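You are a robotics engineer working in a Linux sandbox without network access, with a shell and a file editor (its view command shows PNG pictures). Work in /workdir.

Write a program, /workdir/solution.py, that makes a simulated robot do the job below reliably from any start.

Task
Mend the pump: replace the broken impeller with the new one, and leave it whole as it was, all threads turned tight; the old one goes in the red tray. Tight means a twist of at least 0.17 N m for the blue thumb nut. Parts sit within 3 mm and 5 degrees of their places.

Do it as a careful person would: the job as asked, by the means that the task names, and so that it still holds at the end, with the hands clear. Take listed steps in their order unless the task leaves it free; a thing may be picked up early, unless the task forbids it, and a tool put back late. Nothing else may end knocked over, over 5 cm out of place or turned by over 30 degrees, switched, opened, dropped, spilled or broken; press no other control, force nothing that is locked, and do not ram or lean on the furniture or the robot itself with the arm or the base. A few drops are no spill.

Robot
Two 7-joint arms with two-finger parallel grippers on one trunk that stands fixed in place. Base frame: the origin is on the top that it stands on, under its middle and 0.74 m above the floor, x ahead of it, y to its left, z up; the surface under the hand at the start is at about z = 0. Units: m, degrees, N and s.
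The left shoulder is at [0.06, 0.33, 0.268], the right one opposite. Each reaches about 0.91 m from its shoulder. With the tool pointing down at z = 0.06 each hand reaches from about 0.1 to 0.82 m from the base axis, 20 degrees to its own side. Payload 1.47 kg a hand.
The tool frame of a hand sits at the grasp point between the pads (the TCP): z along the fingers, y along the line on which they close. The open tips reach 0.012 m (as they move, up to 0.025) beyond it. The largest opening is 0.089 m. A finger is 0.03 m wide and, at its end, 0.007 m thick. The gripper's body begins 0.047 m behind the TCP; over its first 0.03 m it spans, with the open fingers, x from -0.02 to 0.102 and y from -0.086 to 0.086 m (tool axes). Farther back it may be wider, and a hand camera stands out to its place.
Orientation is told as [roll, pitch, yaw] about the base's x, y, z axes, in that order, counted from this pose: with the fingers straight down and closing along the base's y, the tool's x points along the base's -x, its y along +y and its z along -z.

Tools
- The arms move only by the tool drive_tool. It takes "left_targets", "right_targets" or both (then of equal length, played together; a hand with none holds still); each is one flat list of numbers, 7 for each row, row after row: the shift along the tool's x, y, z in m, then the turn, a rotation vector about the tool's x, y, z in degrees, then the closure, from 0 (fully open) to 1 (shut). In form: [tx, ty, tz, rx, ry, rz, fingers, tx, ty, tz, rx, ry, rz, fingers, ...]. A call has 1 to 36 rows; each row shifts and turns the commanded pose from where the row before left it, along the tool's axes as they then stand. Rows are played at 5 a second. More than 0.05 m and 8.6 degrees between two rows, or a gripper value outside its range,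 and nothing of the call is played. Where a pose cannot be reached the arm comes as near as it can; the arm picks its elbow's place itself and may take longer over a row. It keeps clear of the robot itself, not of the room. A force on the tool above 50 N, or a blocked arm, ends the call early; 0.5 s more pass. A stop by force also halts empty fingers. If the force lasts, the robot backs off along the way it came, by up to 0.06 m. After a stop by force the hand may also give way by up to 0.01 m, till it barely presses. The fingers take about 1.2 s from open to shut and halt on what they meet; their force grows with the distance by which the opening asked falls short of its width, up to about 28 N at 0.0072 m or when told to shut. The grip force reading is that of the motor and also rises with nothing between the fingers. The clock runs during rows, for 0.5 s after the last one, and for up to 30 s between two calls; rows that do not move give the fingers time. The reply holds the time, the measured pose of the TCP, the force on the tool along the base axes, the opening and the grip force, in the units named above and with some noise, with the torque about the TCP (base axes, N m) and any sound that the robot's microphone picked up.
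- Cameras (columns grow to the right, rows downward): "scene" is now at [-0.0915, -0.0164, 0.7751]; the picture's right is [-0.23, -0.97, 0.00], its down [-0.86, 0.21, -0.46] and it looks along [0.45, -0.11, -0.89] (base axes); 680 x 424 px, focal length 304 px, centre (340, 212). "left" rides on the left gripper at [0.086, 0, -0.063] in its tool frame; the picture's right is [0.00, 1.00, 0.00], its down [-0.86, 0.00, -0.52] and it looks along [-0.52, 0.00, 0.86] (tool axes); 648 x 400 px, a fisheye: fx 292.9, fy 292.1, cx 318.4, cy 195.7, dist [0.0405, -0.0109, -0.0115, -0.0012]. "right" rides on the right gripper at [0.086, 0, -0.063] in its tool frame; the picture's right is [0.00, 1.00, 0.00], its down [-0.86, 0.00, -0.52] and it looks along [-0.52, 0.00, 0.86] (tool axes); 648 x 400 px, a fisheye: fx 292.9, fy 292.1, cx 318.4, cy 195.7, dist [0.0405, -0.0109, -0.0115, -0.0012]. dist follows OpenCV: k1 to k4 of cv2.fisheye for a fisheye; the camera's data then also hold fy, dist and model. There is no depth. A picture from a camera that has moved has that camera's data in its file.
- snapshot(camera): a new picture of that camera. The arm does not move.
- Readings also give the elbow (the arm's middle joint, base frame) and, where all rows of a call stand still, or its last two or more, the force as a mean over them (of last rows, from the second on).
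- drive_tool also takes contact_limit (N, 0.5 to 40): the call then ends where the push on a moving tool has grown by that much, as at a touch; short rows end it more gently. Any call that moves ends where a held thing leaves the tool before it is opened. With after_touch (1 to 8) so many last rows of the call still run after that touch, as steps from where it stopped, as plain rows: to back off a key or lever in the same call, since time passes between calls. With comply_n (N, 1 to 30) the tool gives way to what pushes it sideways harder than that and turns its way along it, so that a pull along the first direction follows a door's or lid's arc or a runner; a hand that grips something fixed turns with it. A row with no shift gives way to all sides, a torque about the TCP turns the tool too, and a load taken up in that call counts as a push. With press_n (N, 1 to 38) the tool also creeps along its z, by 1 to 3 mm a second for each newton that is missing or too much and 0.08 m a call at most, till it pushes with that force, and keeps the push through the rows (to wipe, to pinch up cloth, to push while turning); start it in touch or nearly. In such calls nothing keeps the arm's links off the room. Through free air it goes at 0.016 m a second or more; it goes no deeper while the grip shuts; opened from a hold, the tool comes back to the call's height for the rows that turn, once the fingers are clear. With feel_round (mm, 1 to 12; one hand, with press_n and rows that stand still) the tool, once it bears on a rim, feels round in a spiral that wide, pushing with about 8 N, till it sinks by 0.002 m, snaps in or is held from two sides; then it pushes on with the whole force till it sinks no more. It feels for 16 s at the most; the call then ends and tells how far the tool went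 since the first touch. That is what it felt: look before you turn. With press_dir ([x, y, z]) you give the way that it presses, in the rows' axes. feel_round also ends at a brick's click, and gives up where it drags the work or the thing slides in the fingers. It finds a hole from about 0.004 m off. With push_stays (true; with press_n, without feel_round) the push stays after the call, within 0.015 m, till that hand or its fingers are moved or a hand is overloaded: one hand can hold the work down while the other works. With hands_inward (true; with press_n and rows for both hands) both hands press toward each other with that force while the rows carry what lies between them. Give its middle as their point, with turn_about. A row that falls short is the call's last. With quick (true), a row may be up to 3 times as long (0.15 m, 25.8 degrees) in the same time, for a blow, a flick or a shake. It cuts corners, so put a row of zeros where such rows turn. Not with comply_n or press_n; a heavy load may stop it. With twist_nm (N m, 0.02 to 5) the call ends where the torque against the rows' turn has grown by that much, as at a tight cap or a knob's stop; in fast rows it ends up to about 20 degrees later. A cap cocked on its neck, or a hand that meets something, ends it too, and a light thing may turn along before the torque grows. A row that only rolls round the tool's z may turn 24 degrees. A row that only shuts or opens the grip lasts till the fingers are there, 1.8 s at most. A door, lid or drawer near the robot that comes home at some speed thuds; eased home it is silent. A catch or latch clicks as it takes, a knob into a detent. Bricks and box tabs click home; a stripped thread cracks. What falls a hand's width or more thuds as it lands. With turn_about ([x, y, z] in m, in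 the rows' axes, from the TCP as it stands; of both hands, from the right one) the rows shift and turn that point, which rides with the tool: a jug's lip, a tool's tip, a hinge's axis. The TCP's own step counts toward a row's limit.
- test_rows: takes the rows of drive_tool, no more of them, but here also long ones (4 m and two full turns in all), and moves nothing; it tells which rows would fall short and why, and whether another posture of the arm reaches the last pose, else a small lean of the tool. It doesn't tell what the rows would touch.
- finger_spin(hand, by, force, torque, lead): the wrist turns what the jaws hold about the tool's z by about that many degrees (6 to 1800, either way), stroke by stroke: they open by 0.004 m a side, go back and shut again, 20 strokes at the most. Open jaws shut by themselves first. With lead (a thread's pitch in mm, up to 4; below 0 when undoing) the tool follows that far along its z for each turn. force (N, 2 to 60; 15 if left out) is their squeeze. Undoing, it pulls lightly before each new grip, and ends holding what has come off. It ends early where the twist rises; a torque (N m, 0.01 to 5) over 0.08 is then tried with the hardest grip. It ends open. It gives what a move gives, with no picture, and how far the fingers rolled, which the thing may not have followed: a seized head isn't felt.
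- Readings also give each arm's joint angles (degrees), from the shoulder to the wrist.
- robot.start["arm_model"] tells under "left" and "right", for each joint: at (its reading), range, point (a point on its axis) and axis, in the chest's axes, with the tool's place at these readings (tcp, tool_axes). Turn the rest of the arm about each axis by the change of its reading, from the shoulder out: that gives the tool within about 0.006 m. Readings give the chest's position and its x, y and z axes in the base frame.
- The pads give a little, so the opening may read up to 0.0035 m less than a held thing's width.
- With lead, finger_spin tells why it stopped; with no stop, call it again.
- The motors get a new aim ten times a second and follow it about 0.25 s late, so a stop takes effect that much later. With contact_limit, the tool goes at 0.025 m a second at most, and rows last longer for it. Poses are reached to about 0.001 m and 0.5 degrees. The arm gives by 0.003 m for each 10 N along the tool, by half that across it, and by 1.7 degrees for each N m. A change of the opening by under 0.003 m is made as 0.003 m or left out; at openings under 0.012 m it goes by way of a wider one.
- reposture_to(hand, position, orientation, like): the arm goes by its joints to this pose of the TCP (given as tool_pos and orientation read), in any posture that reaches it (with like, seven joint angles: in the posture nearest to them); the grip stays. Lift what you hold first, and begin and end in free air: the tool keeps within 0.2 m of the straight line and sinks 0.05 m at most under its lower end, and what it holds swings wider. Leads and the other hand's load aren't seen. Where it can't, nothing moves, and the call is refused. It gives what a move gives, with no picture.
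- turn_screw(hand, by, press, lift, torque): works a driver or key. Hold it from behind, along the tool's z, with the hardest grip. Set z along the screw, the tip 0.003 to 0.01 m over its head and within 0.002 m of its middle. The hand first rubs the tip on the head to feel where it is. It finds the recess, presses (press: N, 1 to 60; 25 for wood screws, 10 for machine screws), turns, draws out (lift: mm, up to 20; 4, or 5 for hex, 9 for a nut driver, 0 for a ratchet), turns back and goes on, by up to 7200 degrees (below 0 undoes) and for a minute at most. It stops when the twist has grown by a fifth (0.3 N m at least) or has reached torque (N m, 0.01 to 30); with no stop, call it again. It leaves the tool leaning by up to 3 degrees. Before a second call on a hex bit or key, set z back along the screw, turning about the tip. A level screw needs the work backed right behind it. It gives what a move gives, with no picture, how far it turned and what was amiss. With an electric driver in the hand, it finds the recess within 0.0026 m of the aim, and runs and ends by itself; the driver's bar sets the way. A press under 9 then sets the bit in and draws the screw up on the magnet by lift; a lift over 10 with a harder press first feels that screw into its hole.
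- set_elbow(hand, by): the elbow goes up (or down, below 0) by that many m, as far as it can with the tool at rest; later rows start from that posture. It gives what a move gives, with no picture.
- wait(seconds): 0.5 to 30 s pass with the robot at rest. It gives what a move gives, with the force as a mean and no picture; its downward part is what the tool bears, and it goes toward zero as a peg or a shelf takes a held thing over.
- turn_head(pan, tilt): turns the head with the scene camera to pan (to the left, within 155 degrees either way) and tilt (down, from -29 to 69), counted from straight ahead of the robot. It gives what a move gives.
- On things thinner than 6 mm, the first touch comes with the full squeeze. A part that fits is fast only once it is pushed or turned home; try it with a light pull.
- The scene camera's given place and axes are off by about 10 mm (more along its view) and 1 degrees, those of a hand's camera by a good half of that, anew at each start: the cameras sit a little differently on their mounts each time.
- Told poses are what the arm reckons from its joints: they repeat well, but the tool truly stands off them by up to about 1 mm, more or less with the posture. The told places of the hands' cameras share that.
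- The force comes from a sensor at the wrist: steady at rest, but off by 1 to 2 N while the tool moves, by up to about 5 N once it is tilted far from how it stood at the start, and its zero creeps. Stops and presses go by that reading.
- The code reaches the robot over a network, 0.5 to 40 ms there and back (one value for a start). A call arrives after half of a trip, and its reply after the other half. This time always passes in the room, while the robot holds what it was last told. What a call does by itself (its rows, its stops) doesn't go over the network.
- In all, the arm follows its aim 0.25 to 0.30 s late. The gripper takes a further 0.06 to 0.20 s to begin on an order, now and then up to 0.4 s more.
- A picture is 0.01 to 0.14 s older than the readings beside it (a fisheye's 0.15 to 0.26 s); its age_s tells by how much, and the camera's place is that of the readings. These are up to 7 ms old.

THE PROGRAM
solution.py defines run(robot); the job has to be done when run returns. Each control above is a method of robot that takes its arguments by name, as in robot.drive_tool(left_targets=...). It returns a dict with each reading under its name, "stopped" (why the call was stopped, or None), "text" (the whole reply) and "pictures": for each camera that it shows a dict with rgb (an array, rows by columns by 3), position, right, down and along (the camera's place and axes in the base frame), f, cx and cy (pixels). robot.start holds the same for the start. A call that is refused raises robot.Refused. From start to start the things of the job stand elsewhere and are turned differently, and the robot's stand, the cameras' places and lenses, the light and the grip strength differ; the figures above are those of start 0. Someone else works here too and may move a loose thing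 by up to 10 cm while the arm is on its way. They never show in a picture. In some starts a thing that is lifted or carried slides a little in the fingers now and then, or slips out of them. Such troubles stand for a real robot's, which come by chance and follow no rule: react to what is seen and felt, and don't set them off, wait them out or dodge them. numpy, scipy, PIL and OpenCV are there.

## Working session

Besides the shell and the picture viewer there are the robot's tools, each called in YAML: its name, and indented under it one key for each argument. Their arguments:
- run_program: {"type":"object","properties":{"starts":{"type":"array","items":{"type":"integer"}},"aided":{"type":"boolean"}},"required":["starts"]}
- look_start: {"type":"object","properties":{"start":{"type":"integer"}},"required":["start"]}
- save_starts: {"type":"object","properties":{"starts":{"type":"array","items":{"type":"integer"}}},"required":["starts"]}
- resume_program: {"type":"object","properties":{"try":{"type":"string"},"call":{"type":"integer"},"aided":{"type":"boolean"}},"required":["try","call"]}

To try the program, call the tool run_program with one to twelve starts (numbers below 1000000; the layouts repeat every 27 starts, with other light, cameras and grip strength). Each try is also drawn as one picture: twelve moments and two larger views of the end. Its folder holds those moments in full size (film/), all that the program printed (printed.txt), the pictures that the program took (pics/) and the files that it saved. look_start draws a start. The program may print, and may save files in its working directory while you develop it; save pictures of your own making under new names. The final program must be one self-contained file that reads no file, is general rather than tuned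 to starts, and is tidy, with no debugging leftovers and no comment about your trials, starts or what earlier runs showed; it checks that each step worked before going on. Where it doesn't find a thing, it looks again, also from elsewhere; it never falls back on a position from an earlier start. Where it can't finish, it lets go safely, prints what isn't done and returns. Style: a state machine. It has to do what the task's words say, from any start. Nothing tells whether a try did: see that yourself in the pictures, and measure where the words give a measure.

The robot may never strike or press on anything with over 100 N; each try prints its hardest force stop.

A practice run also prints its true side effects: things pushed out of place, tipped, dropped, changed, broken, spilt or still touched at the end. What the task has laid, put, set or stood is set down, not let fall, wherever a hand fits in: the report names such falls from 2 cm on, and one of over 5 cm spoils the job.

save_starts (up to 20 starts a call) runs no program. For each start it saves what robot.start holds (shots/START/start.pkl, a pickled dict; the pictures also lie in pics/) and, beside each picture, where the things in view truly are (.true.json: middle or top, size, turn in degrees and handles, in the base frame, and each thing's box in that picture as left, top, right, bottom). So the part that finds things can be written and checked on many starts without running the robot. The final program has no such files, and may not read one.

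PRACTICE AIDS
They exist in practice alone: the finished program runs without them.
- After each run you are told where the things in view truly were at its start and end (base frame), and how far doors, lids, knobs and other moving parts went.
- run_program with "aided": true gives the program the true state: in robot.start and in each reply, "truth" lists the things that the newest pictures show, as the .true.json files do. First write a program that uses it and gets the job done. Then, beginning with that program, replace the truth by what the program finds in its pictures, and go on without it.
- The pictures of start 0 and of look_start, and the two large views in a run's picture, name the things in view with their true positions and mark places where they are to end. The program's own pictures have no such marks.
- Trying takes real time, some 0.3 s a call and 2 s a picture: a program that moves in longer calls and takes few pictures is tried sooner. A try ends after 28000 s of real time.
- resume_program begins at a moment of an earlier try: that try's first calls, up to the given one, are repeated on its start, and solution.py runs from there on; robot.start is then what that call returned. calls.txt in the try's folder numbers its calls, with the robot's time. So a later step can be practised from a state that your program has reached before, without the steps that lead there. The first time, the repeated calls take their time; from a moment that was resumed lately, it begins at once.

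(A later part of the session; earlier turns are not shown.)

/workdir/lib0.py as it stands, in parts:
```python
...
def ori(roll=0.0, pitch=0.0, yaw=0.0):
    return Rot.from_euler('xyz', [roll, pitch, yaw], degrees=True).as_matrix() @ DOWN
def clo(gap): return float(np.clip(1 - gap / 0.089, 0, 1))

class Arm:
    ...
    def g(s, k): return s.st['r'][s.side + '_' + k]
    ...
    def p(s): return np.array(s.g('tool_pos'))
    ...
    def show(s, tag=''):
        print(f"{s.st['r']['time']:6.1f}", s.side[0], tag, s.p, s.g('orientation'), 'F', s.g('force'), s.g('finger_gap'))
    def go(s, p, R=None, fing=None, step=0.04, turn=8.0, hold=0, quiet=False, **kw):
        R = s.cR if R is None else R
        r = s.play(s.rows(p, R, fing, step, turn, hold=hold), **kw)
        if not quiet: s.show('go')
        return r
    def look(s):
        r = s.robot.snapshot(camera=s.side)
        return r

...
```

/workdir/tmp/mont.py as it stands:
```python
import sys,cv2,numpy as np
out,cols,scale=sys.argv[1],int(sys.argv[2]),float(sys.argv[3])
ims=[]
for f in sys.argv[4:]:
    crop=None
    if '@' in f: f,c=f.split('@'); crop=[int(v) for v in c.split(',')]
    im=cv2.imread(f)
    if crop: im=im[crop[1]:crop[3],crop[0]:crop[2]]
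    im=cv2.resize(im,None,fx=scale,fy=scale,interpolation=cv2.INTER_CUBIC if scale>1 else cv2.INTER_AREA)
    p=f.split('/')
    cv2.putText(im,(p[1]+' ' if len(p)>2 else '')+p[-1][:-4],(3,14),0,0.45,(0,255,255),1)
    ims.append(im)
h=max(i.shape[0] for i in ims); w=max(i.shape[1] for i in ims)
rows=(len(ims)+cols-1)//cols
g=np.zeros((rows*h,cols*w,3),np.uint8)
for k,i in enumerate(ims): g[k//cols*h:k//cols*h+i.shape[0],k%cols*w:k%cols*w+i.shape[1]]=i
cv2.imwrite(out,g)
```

run_program:
  starts: [0,24,26,1,27,28]
  aided: true

```text
start 0: the program ran to its end; ended at 512 s after 206 calls; force stops 0; side effects: none; picture: runs/013_start0/film.png
truly, at the start (base frame, m): new impeller middle [0.352, -0.229, 0.012], turned -42.0 degrees; pump housing middle [0.26, 0.053, 0.103], turned -90.0 degrees; blue thumb nut middle [0.26, -0.003, 0.113], turned -90.0 degrees; blue thumb nut middle [0.303, 0.081, 0.113], turned -90.0 degrees; blue thumb nut middle [0.217, 0.08, 0.113], turned -90.0 degrees; broken impeller middle [0.26, 0.05, 0.086], turned -90.0 degrees; red tray inside top [0.317, -0.353, 0.004], turned -84.0 degrees; pump leaflet middle [0.526, -0.242, 0.133], turned -98.0 degrees; red tray middle [0.317, -0.353, 0.013], turned -84.0 degrees
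truly, at the end (base frame, m): 
grip 0.004 0.74 [-0.1  0.1 19.   0. ] 17.9 0.0249
  kept 243
SHORT ["right joints allow a turn about the tool's z of: [30.0, -320.0]"]
grip 0.0 0.74 [-0.3 -0.7 21.1  0. ] 18.0 0.0249
stopped stopped in row 8 (right hand): the held thing left the tool; the commanded pose is now the measured one
  t 9.8 rel [-2  1 32  7] gap 0.0219 z 0.0401
   lies (array([ 0.001, -0.002,  0.008]), 6)
grip 0.004 1.0 [ 0.8  0.2 19.4  0. ] 19.3 0.0249
stopped stopped in row 5 (right hand): the held thing left the tool; the commanded pose is now the measured one
  t 10.3 rel [999 999 999 999] gap 0.0 z 0.1026
   lies None

start 24: the program ran to its end; ended at 731 s after 315 calls; force stops 0; side effects: none; picture: runs/013_start24/film.png
truly, at the start (base frame, m): new impeller middle [0.398, 0.018, 0.012], turned 7.0 degrees; pump housing middle [0.26, 0.053, 0.103], turned -90.0 degrees; blue thumb nut middle [0.26, -0.003, 0.113], turned -90.0 degrees; blue thumb nut middle [0.303, 0.081, 0.113], turned -90.0 degrees; blue thumb nut middle [0.217, 0.08, 0.113], turned -90.0 degrees; broken impeller middle [0.26, 0.05, 0.086], turned -90.0 degrees; red tray inside top [0.273, -0.413, 0.004], turned -83.0 degrees; pump leaflet middle [0.517, -0.248, 0.133], turned -83.0 degrees; red tray middle [0.273, -0.413, 0.013], turned -83.0 degrees
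truly, at the end (base frame, m): new impeller middle [0.398, 0.018, 0.012], turned 7.0 degrees; pump housing middle [0.26, 0.053, 0.103], turned -90.0 degrees; blue thumb nut middle [0.22, -0.122, 0.008], turned -15.0 degrees; blue thumb nut middle [0.4, 0.1, 0.008], turned -10.0 degrees; blue thumb nut middle [0.132, 0.202, 0.013], turned 133.0 degrees; broken impeller middle [0.26, 0.05, 0.086], turned -90.0 degrees; red tray inside top [0.273, -0.413, 0.004], turned -83.0 degrees
grip 0.004 1.0 [ 0.2  0.2 18.3  0. ] 27.6 0.0244
  t 85.3 rel [ 2  0 18  0] gap 0.024 z 0.0429
  kept 237
SHORT ["right joints allow a turn about the tool's z of: [30.0, -320.0]"]
grip 0.004 0.74 [ 0.5  0.2 16.5  0. ] 17.7 0.0248
  t 44.4 rel [ 1  1 14  0] gap 0.024 z 0.1498
  t 114.8 rel [ 1  0 11  0] gap 0.024 z 0.0402
  kept 241
grip 0.0 0.74 [ 0.7 -0.4 22.6  0. ] 17.4 0.0244
stopped stopped in row 4 (right hand): the held thing left the tool; the commanded pose is now the measured one
  t 11.8 rel [-54 -67  88  86] gap 0.0232 z 0.1015
   lies (array([-0.088, -0.018,  0.013]), 90)

start 26: the program ran to its end; ended at 761 s after 319 calls; force stops 0; side effects: none; picture: runs/013_start26/film.png
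truly, at the start (base frame, m): new impeller middle [0.372, -0.018, 0.012], turned -62.0 degrees; pump housing middle [0.26, 0.053, 0.103], turned -90.0 degrees; blue thumb nut middle [0.26, -0.003, 0.113], turned -90.0 degrees; blue thumb nut middle [0.303, 0.081, 0.113], turned -90.0 degrees; blue thumb nut middle [0.217, 0.08, 0.113], turned -90.0 degrees; broken impeller middle [0.26, 0.05, 0.086], turned -90.0 degrees; red tray inside top [0.23, -0.249, 0.004], turned -84.0 degrees; pump leaflet middle [0.551, -0.213, 0.133], turned -82.0 degrees; red tray middle [0.23, -0.249, 0.013], turned -84.0 degrees
truly, at the end (base frame, m): new impeller middle [0.372, -0.018, 0.012], turned -62.0 degrees; pump housing middle [0.26, 0.053, 0.103], turned -90.0 degrees; blue thumb nut middle [0.22, -0.121, 0.008], turned -15.0 degrees; blue thumb nut middle [0.4, 0.1, 0.008], turned -40.0 degrees; blue thumb nut middle [0.221, 0.221, 0.008], turned -23.0 degrees; broken impeller middle [0.26, 0.05, 0.086], turned -90.0 degrees; red tray inside top [0.23, -0.249, 0.004], turned -84.0 degrees
grip 0.004 1.0 [-0.2 -0.1 18.3  0. ] 27.5 0.0243
  t 55.8 rel [-1  0 16  0] gap 0.024 z 0.0423
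  t 86.4 rel [-1  0 19  0] gap 0.024 z 0.1537
  t 138.9 rel [ 0  0 14  0] gap 0.024 z 0.1524
  t 224.9 rel [-1  0 11  0] gap 0.024 z 0.0433
  t 255.1 rel [-1  0  9  0] gap 0.024 z 0.1528
  kept 260
SHORT ["right joints allow a turn about the tool's z of: [180.0, -170.0]"]
grip 0.004 0.74 [-0.2  0.3 15.4  0. ] 17.3 0.0249
  t 76.5 rel [ 0  0 14  0] gap 0.024 z 0.0397
  t 91.9 rel [ 0  1 12  0] gap 0.024 z 0.1496
  t 194.6 rel [0 0 8 0] gap 0.024 z 0.1493
  kept 237
grip 0.0 0.74 [ 0.1 -0.2 22.4  0. ] 18.8 0.0249
stopped stopped in row 8 (right hand): the held thing left the tool; the commanded pose is now the measured one
  t 21.5 rel [ 2  1 34  0] gap 0.0225 z 0.0421
   lies (array([0.001, 0.001, 0.008]), 0)

start 1: the program ran to its end; ended at 582 s after 240 calls; force stops 0; side effects: none; picture: runs/013_start1/film.png
truly, at the start (base frame, m): new impeller middle [0.206, -0.24, 0.012], turned 46.0 degrees; pump housing middle [0.26, 0.053, 0.103], turned -90.0 degrees; blue thumb nut middle [0.26, -0.003, 0.113], turned -90.0 degrees; blue thumb nut middle [0.303, 0.081, 0.113], turned -90.0 degrees; blue thumb nut middle [0.217, 0.08, 0.113], turned -90.0 degrees; broken impeller middle [0.26, 0.05, 0.086], turned -90.0 degrees; red tray inside top [0.247, -0.373, 0.004], turned -72.0 degrees; pump leaflet middle [0.465, -0.267, 0.133], turned -93.0 degrees; red tray middle [0.247, -0.373, 0.013], turned -72.0 degrees
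truly, at the end (base frame, m): new impeller middle [0.204, -0.248, 0.012], turned 35.0 degrees; pump housing middle [0.26, 0.053, 0.103], turned -90.0 degrees; blue thumb nut middle [0.248, -0.247, 0.013], turned 120.0 degrees; blue thumb nut middle [0.401, 0.099, 0.008], turned -12.0 degrees; blue thumb nut middle [0.22, 0.219, 0.008], turned -33.0 degrees; broken impeller middle [0.26, 0.05, 0.086], turned -90.0 degrees; red tray inside top [0.247, -0.373, 0.004], turned -72.0 degrees
grip 0.004 0.74 [-0.5  0.4 18.2  0. ] 17.4 0.0248
  t 24.6 rel [-1  0 23 16] gap 0.0241 z 0.1531
stopped stopped in row 4 (right hand): the held thing left the tool; the commanded pose is now the measured one
  t 169.1 rel [-122  115   89   88] gap 0.0227 z 0.1018
   lies (array([ 0.028, -0.127,  0.013]), 90)
grip 0.0 0.74 [ 0.8  0.1 24.   0. ] 18.1 0.0248
stopped stopped in row 8 (right hand): the held thing left the tool; the commanded pose is now the measured one
  t 158.1 rel [  0   1 146   0] gap 0.0227 z 0.1539
   lies (array([ 0.001, -0.001,  0.008]), 0)
grip 0.004 1.0 [-0.2 -0.2 19.1  0. ] 28.0 0.0248
stopped stopped in row 8 (right hand): the held thing left the tool; the commanded pose is now the measured one
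  t 8.8 rel [ 0  0 35  0] gap 0.0 z 0.0431
   lies (array([ 0.   , -0.001,  0.008]), 0)

start 27: the program ran to its end; ended at 327 s after 124 calls; force stops 0; side effects: pump nut2 is still touched; picture: runs/013_start27/film.png
truly, at the start (base frame, m): new impeller middle [0.352, -0.229, 0.012], turned -42.0 degrees; pump housing middle [0.26, 0.053, 0.103], turned -90.0 degrees; blue thumb nut middle [0.26, -0.003, 0.113], turned -90.0 degrees; blue thumb nut middle [0.303, 0.08, 0.113], turned -90.0 degrees; blue thumb nut middle [0.217, 0.08, 0.113], turned -90.0 degrees; broken impeller middle [0.26, 0.05, 0.086], turned -90.0 degrees; red tray inside top [0.317, -0.353, 0.004], turned -84.0 degrees; pump leaflet middle [0.526, -0.242, 0.133], turned -98.0 degrees; red tray middle [0.317, -0.353, 0.013], turned -84.0 degrees
truly, at the end (base frame, m): 
grip 0.0 0.74 [-0.4  0.4 23.2  0. ] 17.8 0.0244
stopped stopped in row 8 (right hand): the held thing left the tool; the commanded pose is now the measured one
  t 76.1 rel [128  13 130 178] gap 0.0228 z 0.1536
   lies None
grip 0.004 1.0 [999. 999. 999. 999.] 27.7 0.0248
   lies None
SHORT ["right joints allow a turn about the tool's z of: [30.0, -310.0]"]
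grip 0.004 0.74 [999. 999. 999. 999.] 17.1 0.0248
   lies None

start 28: the program ran to its end; ended at 966 s after 421 calls; force stops 0; side effects: none; picture: runs/013_start28/film.png
truly, at the start (base frame, m): new impeller middle [0.206, -0.24, 0.012], turned 46.0 degrees; pump housing middle [0.26, 0.053, 0.103], turned -90.0 degrees; blue thumb nut middle [0.26, -0.003, 0.113], turned -90.0 degrees; blue thumb nut middle [0.303, 0.08, 0.113], turned -90.0 degrees; blue thumb nut middle [0.217, 0.08, 0.113], turned -90.0 degrees; broken impeller middle [0.26, 0.05, 0.086], turned -90.0 degrees; red tray inside top [0.246, -0.373, 0.004], turned -72.0 degrees; pump leaflet middle [0.465, -0.267, 0.133], turned -93.0 degrees; red tray middle [0.246, -0.373, 0.013], turned -72.0 degrees
truly, at the end (base frame, m): new impeller middle [0.206, -0.24, 0.012], turned 46.0 degrees; pump housing middle [0.26, 0.053, 0.103], turned -90.0 degrees; blue thumb nut middle [0.218, -0.12, 0.008], turned -19.0 degrees; blue thumb nut middle [0.402, 0.102, 0.008], turned -30.0 degrees; blue thumb nut middle [0.22, 0.219, 0.008], turned -30.0 degrees; broken impeller middle [0.26, 0.05, 0.086], turned -90.0 degrees; red tray inside top [0.246, -0.373, 0.004], turned -72.0 degrees
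grip 0.004 1.0 [ 0.  -0.5 19.5  0. ] 28.0 0.0244
  kept 238
SHORT ["right joints allow a turn about the tool's z of: [30.0, -320.0]"]
grip 0.004 0.74 [ 1.1  0.3 17.3  1. ] 17.5 0.0248
  kept 241
grip 0.0 0.74 [-0.2 -0.4 25.1  0. ] 17.8 0.0244
  kept 244
```

```bash
cd /workdir
cat > body.py <<'E'

def run(robot):
    import pickle
    st = {'r': robot.start}
    L, R = Arm(robot, 'left', st), Arm(robot, 'right', st)
    q = dict(quiet=True)
    L.go([0.36, 0.30, 0.36], ori(0, 0, 0), **q)
    R.go([0.30, -0.12, 0.36], ori(0, 0, -120), **q)
    R.go([0.30, -0.12, 0.22], ori(0, 0, -180), fing=clo(0.035), **q)
    R.go([0.25, -0.1, 0.25], ori(0, 30, 0) @ ori(0, 0, 0).T @ ori(0, 0, 180), **q); R.look()
    R.go([0.30, -0.12, 0.22], ori(0, 0, -90), **q)
    L.go([0.30, 0.18, 0.28], ori(-58, 0, 0) @ Rot.from_euler('z', -90, degrees=True).as_matrix().T, **q); L.show(); L.look()
    R.go([0.30, -0.12, 0.22], ori(0, 0, -180), **q); L.look()
    R.go([0.30, -0.12, 0.22], fing=clo(0.056), **q); L.look()
    L.go([0.30, 0.18, 0.3], ori(0, 0, 90), **q)
    L.go([0.30, 0.40, 0.3], ori(0, 0, 130), **q); L.show(); print(L.g('joint angles'))
    R.go([0.30, -0.15, 0.2], ori(0, 0, -140), **q); print(R.g('joint angles'))
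    out = {}
    t0 = time.time()
    def test(A, p, Rm):
        rows = []
        cp, cR = A.cp, A.cR
        for pp in (np.array([p[0], p[1], 0.2]), np.array(p)):
            rows += [*(cR.T @ (pp - cp)), *Rot.from_matrix(cR.T @ Rm).as_rotvec(degrees=True), A.fing]
            cp, cR = pp, Rm
        return robot.test_rows(**{A.side + '_targets': [float(v) for v in rows]})['text']
    for x, y in [(0.085, -0.16), (0.083, -0.184), (0.177, -0.367), (0.201, -0.352), (0.129, -0.203), (0.206, -0.24), (0.116, -0.073), (0.096, -0.073)]:
        rad = math.atan2(y + 0.33, x - 0.06)
        for tilt in (0, 15, 30):
            for dy in (-90, -45, 0, 45, 90):
                Rm = Rot.from_rotvec(np.array([-math.sin(rad), math.cos(rad), 0]) * math.radians(tilt)).as_matrix() @ ori(0, 0, math.degrees(rad) + 180 + dy)
                out[x, y, tilt, dy] = test(R, [x, y, 0.035], Rm)
    print(time.time() - t0)
    pickle.dump(out, open('probe.pkl', 'wb'))
E
cat lib0.py body.py > solution.py
```

```text
(no output)
```

run_program:
  starts: [0]

```text
start 0: the program ran to its end; ended at 33 s after 135 calls; force stops 0; side effects: none; picture: runs/014_start0/film.png
truly, at the start (base frame, m): new impeller middle [0.352, -0.229, 0.012], turned -42.0 degrees; pump housing middle [0.26, 0.053, 0.103], turned -90.0 degrees; blue thumb nut middle [0.26, -0.003, 0.113], turned -90.0 degrees; blue thumb nut middle [0.303, 0.081, 0.113], turned -90.0 degrees; blue thumb nut middle [0.217, 0.08, 0.113], turned -90.0 degrees; broken impeller middle [0.26, 0.05, 0.086], turned -90.0 degrees; red tray inside top [0.317, -0.353, 0.004], turned -84.0 degrees; pump leaflet middle [0.526, -0.242, 0.133], turned -98.0 degrees; red tray middle [0.317, -0.353, 0.013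], turned -84.0 degrees
truly, at the end (base frame, m): new impeller middle [0.352, -0.229, 0.012], turned -42.0 degrees; pump housing middle [0.26, 0.053, 0.103], turned -90.0 degrees; blue thumb nut middle [0.26, -0.003, 0.113], turned -90.0 degrees; blue thumb nut middle [0.303, 0.081, 0.113], turned -90.0 degrees; blue thumb nut middle [0.217, 0.08, 0.113], turned -90.0 degrees; red tray inside top [0.317, -0.353, 0.004], turned -84.0 degrees; pump leaflet middle [0.526, -0.242, 0.133], turned -98.0 degrees; red tray middle [0.317, -0.353, 0.013], turned -84.0 degrees; pencil case middle [0.586, 0.475, 0.03], turned -83.0 degrees
SHORT ['left hand out of reach, approached as far as the arm can: row 10 (row 10: joint 2, 7 at its end (1 is at the shoulder); short by 0.006 m and 4.0 degrees)', "left joints allow a turn about the tool's z of: [0.0, -360.0]"]
  14.8 l  [0.3165 0.211  0.3022] [-13.1, -42.7, -57.6] F [-0.5, -0.5, 0.1] 0.0888
  26.3 l  [0.3002 0.4002 0.3001] [-0.2, 0.2, 130.1] F [-0.2, 0.0, -0.2] 0.0888
[37.5, -59.5, -32.3, 140.8, -27.5, 93.6, -32.2]
[39.1, -32.5, -2.1, 151.3, -1.3, 61.2, -2.1]
18.758302927017212
```

```bash
cd /workdir; D=$(ls -d runs/* | tail -1); ls $D/pics | grep png | tr '\n' ' '; python3 -c "
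import pickle,collections,re
o=pickle.load(open('$D/probe.pkl','rb'))
c=collections.OrderedDict()
for k,v in o.items(): c.setdefault(k[:2],[]).append('.' if v.startswith('every') else 'o' if 'another posture' in v and 'no other' not in v else 'x')
for k,v in c.items(): print(k,''.join(v[:5]),''.join(v[5:10]),''.join(v[10:]))
s=collections.Counter(re.sub(r'-?[\d.]+','#',v) for v in o.values())
for k,v in s.most_common(6): print(v,k[:420])
"; python3 tmp/mont.py tmp/a.png 2 1.3 $(ls $D/pics/*.png | grep -v 000_)
```

```text
000_left.png 000_right.png 000_scene.png 006_right.png 010_left.png 013_left.png 015_left.png (0.085, -0.16) ..... ..... .....
(0.083, -0.184) ooooo ..... .....
(0.177, -0.367) xxxxx x...x x..xx
(0.201, -0.352) xooox ..... .....
(0.129, -0.203) xooox ..... .....
(0.206, -0.24) ..... ..... .....
(0.116, -0.073) ..... ..... ....x
(0.096, -0.073) ..... ...x. ....x
92 every row is in reach
11 right hand would fall short: row # (row #: joint #, # at its end (# is at the shoulder); short by # m and # degrees; another posture of the arm reaches the last pose)
11 right hand would fall short: row # (row #: the arm would meet the robot's body; short by # m and # degrees; no clear posture reaches the last pose from here; it does with the tool turned by [#, #, #] degrees about the base axes)
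4 right hand would fall short: row #, # (row #: the arm would meet the robot's body; short by # m and # degrees; no clear posture reaches the last pose from here)
2 right hand would fall short: row # (row #: joint #, # at its end (# is at the shoulder); short by # m and # degrees; no clear posture reaches the last pose from here; it does with the tool turned by [#, #, #] degrees about the base axes)
```

View /workdir/tmp/a.png

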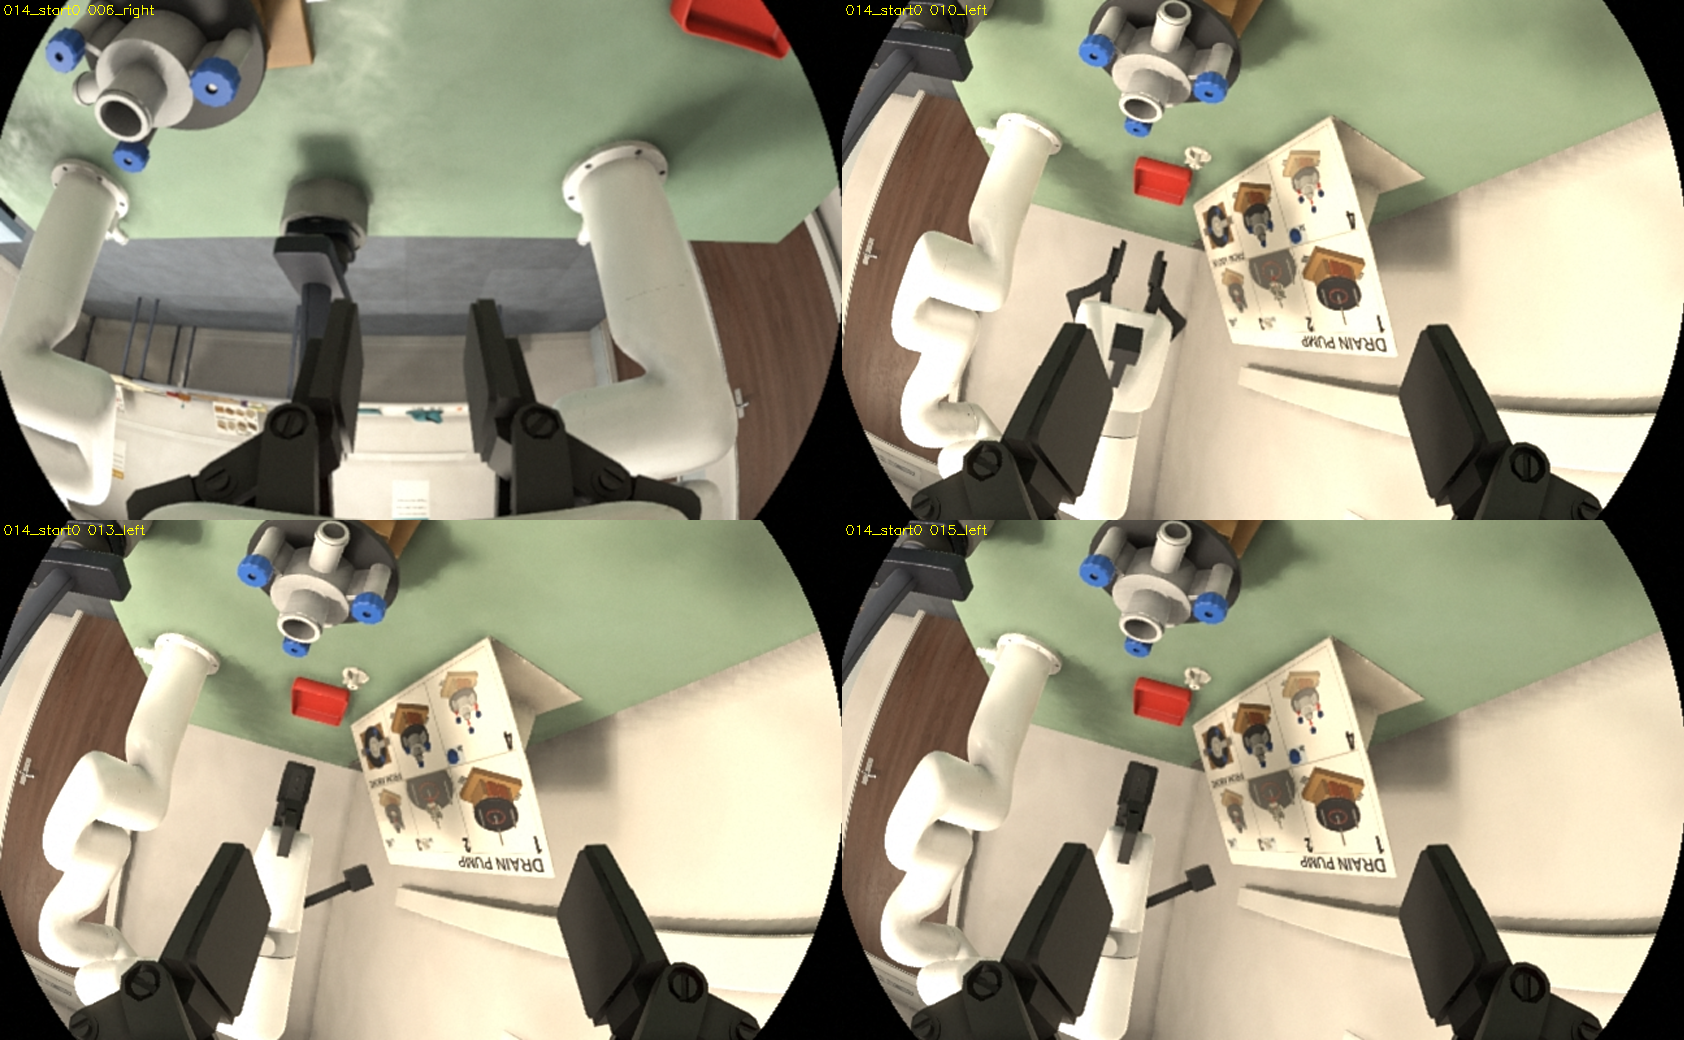

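```bash
cd /workdir && ls && cat lib0.py && ls runs && cat tmp/mont.py tmp/list.py
```

```text
body.py
lib0.py
pics
runs
shots
solution.py
start0
tmp
import math, time
import numpy as np
import cv2
from scipy.spatial.transform import Rotation as Rot

DOWN = np.diag([-1.0, 1.0, -1.0])

def ori(roll=0.0, pitch=0.0, yaw=0.0):
    return Rot.from_euler('xyz', [roll, pitch, yaw], degrees=True).as_matrix() @ DOWN
def clo(gap): return float(np.clip(1 - gap / 0.089, 0, 1))

class Arm:
    def __init__(s, robot, side, st):
        s.robot, s.side, s.st = robot, side, st
        s.fing = clo(s.g('finger_gap')) if s.g('grip_force') < 5 else 1.0
        s.sync()
    def sync(s): s.cp, s.cR = s.p, s.R
    def g(s, k): return s.st['r'][s.side + '_' + k]
    @property
    def p(s): return np.array(s.g('tool_pos'))
    @property
    def R(s): return ori(*s.g('orientation'))
    def rows(s, p, R, fing=None, step=0.04, turn=8.0, hold=0):
        p0, R0 = s.cp, s.cR
        fing = s.fing if fing is None else fing
        d = np.asarray(p, float) - p0
        rv = Rot.from_matrix(R0.T @ R).as_rotvec()
        n = max(1, int(math.ceil(np.linalg.norm(d) / step)), int(math.ceil(np.degrees(np.linalg.norm(rv)) / turn)))
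        out = []
        for i in range(n):
            Ri = R0 @ Rot.from_rotvec(rv * i / n).as_matrix()
            out.append([*(Ri.T @ d / n), *np.degrees(rv / n), fing])
        out += [[0, 0, 0, 0, 0, 0, fing]] * hold
        return out
    def play(s, rows, **kw):
        for i in range(0, len(rows), 36):
            part = rows[i:i + 36]
            r = s.robot.drive_tool(**{s.side + '_targets': [float(v) for row in part for v in row]}, **kw)
            s.st['r'] = r
            s.fing = part[-1][6]
            for row in part:
                s.cp = s.cp + s.cR @ np.array(row[:3]); s.cR = s.cR @ Rot.from_rotvec(row[3:6], degrees=True).as_matrix()
            if r['stopped'] or 'press_n' in kw or 'comply_n' in kw: s.sync()
            elif np.linalg.norm(s.p - s.cp) > 0.006 or Rot.from_matrix(s.R @ s.cR.T).magnitude() > 0.05:
                print('SHORT', [l for l in r['text'].split('\n') if not l.startswith(('left_','right_','chest','head','time'))]); s.sync()
            if r['stopped']:
                if 'as much as was asked' not in r['stopped']: print('stopped', r['stopped'][:150])
                break
        return r
    def show(s, tag=''):
        print(f"{s.st['r']['time']:6.1f}", s.side[0], tag, s.p, s.g('orientation'), 'F', s.g('force'), s.g('finger_gap'))
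    def go(s, p, R=None, fing=None, step=0.04, turn=8.0, hold=0, quiet=False, **kw):
        R = s.cR if R is None else R
        r = s.play(s.rows(p, R, fing, step, turn, hold=hold), **kw)
        if not quiet: s.show('go')
        return r
    def look(s):
        r = s.robot.snapshot(camera=s.side)
        return r

def brief(r, skip='right_'):
    print('   |', ' | '.join(l.replace('left_','').replace('right_','') for l in r['text'].split('\n') if not l.startswith((skip, 'chest', 'head')) and 'elbow' not in l))
def truth(r):
    t = r['truth']
    return t['things'] if isinstance(t, dict) else t
def tr(r, name):
    print('   T', [(t['name'][:6], t.get('centre'), t['yaw'], t.get('tilt')) for t in truth(r) if name in t['name']])
003_start0
004_start0
005_start0
006_start0
007_start0
008_start0
009_start0
010_start0
011_start0
011_start12
011_start13
011_start14
011_start15
011_start22
011_start24
011_start26
011_start27
011_start34
011_start7
011_start9
012_start0
012_start1
012_start24
012_start26
013_start0
013_start1
013_start24
013_start26
013_start27
013_start28
014_start0
import sys,cv2,numpy as np
out,cols,scale=sys.argv[1],int(sys.argv[2]),float(sys.argv[3])
ims=[]
for f in sys.argv[4:]:
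    crop=None
    if '@' in f: f,c=f.split('@'); crop=[int(v) for v in c.split(',')]
    im=cv2.imread(f)
    if crop: im=im[crop[1]:crop[3],crop[0]:crop[2]]
    im=cv2.resize(im,None,fx=scale,fy=scale,interpolation=cv2.INTER_CUBIC if scale>1 else cv2.INTER_AREA)
    p=f.split('/')
    cv2.putText(im,(p[1]+' ' if len(p)>2 else '')+p[-1][:-4],(3,14),0,0.45,(0,255,255),1)
    ims.append(im)
h=max(i.shape[0] for i in ims); w=max(i.shape[1] for i in ims)
rows=(len(ims)+cols-1)//cols
g=np.zeros((rows*h,cols*w,3),np.uint8)
for k,i in enumerate(ims): g[k//cols*h:k//cols*h+i.shape[0],k%cols*w:k%cols*w+i.shape[1]]=i
cv2.imwrite(out,g)
import json,pickle,sys
def things(s):
    out=[]
    for c in ['scene','left','right']:
        for t in json.load(open(f'shots/{s}/pics/000_{c}.true.json'))['things']:
            key=(t['name'],tuple(t.get('centre',t.get('top'))))
            if key not in [o[0] for o in out]: out.append((key,t))
    return [o[1] for o in out]
if __name__=='__main__':
  for s in range(30):
    d=pickle.load(open(f'shots/{s}/start.pkl','rb'))
    print(s,'L',d['left_tool_pos'],'R',d['right_tool_pos'],d['chest position'],d['head pan, tilt'])
    print('   ',' | '.join(f"{t['name'].split()[-1][:4] if 'imp' not in t['name'] else t['name'][:3]} {t.get('centre')} {t['yaw']:.0f}" + (f" {t['size']}" if 'hous' in t['name'] else '') for t in things(s) if 'centre' in t))
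```

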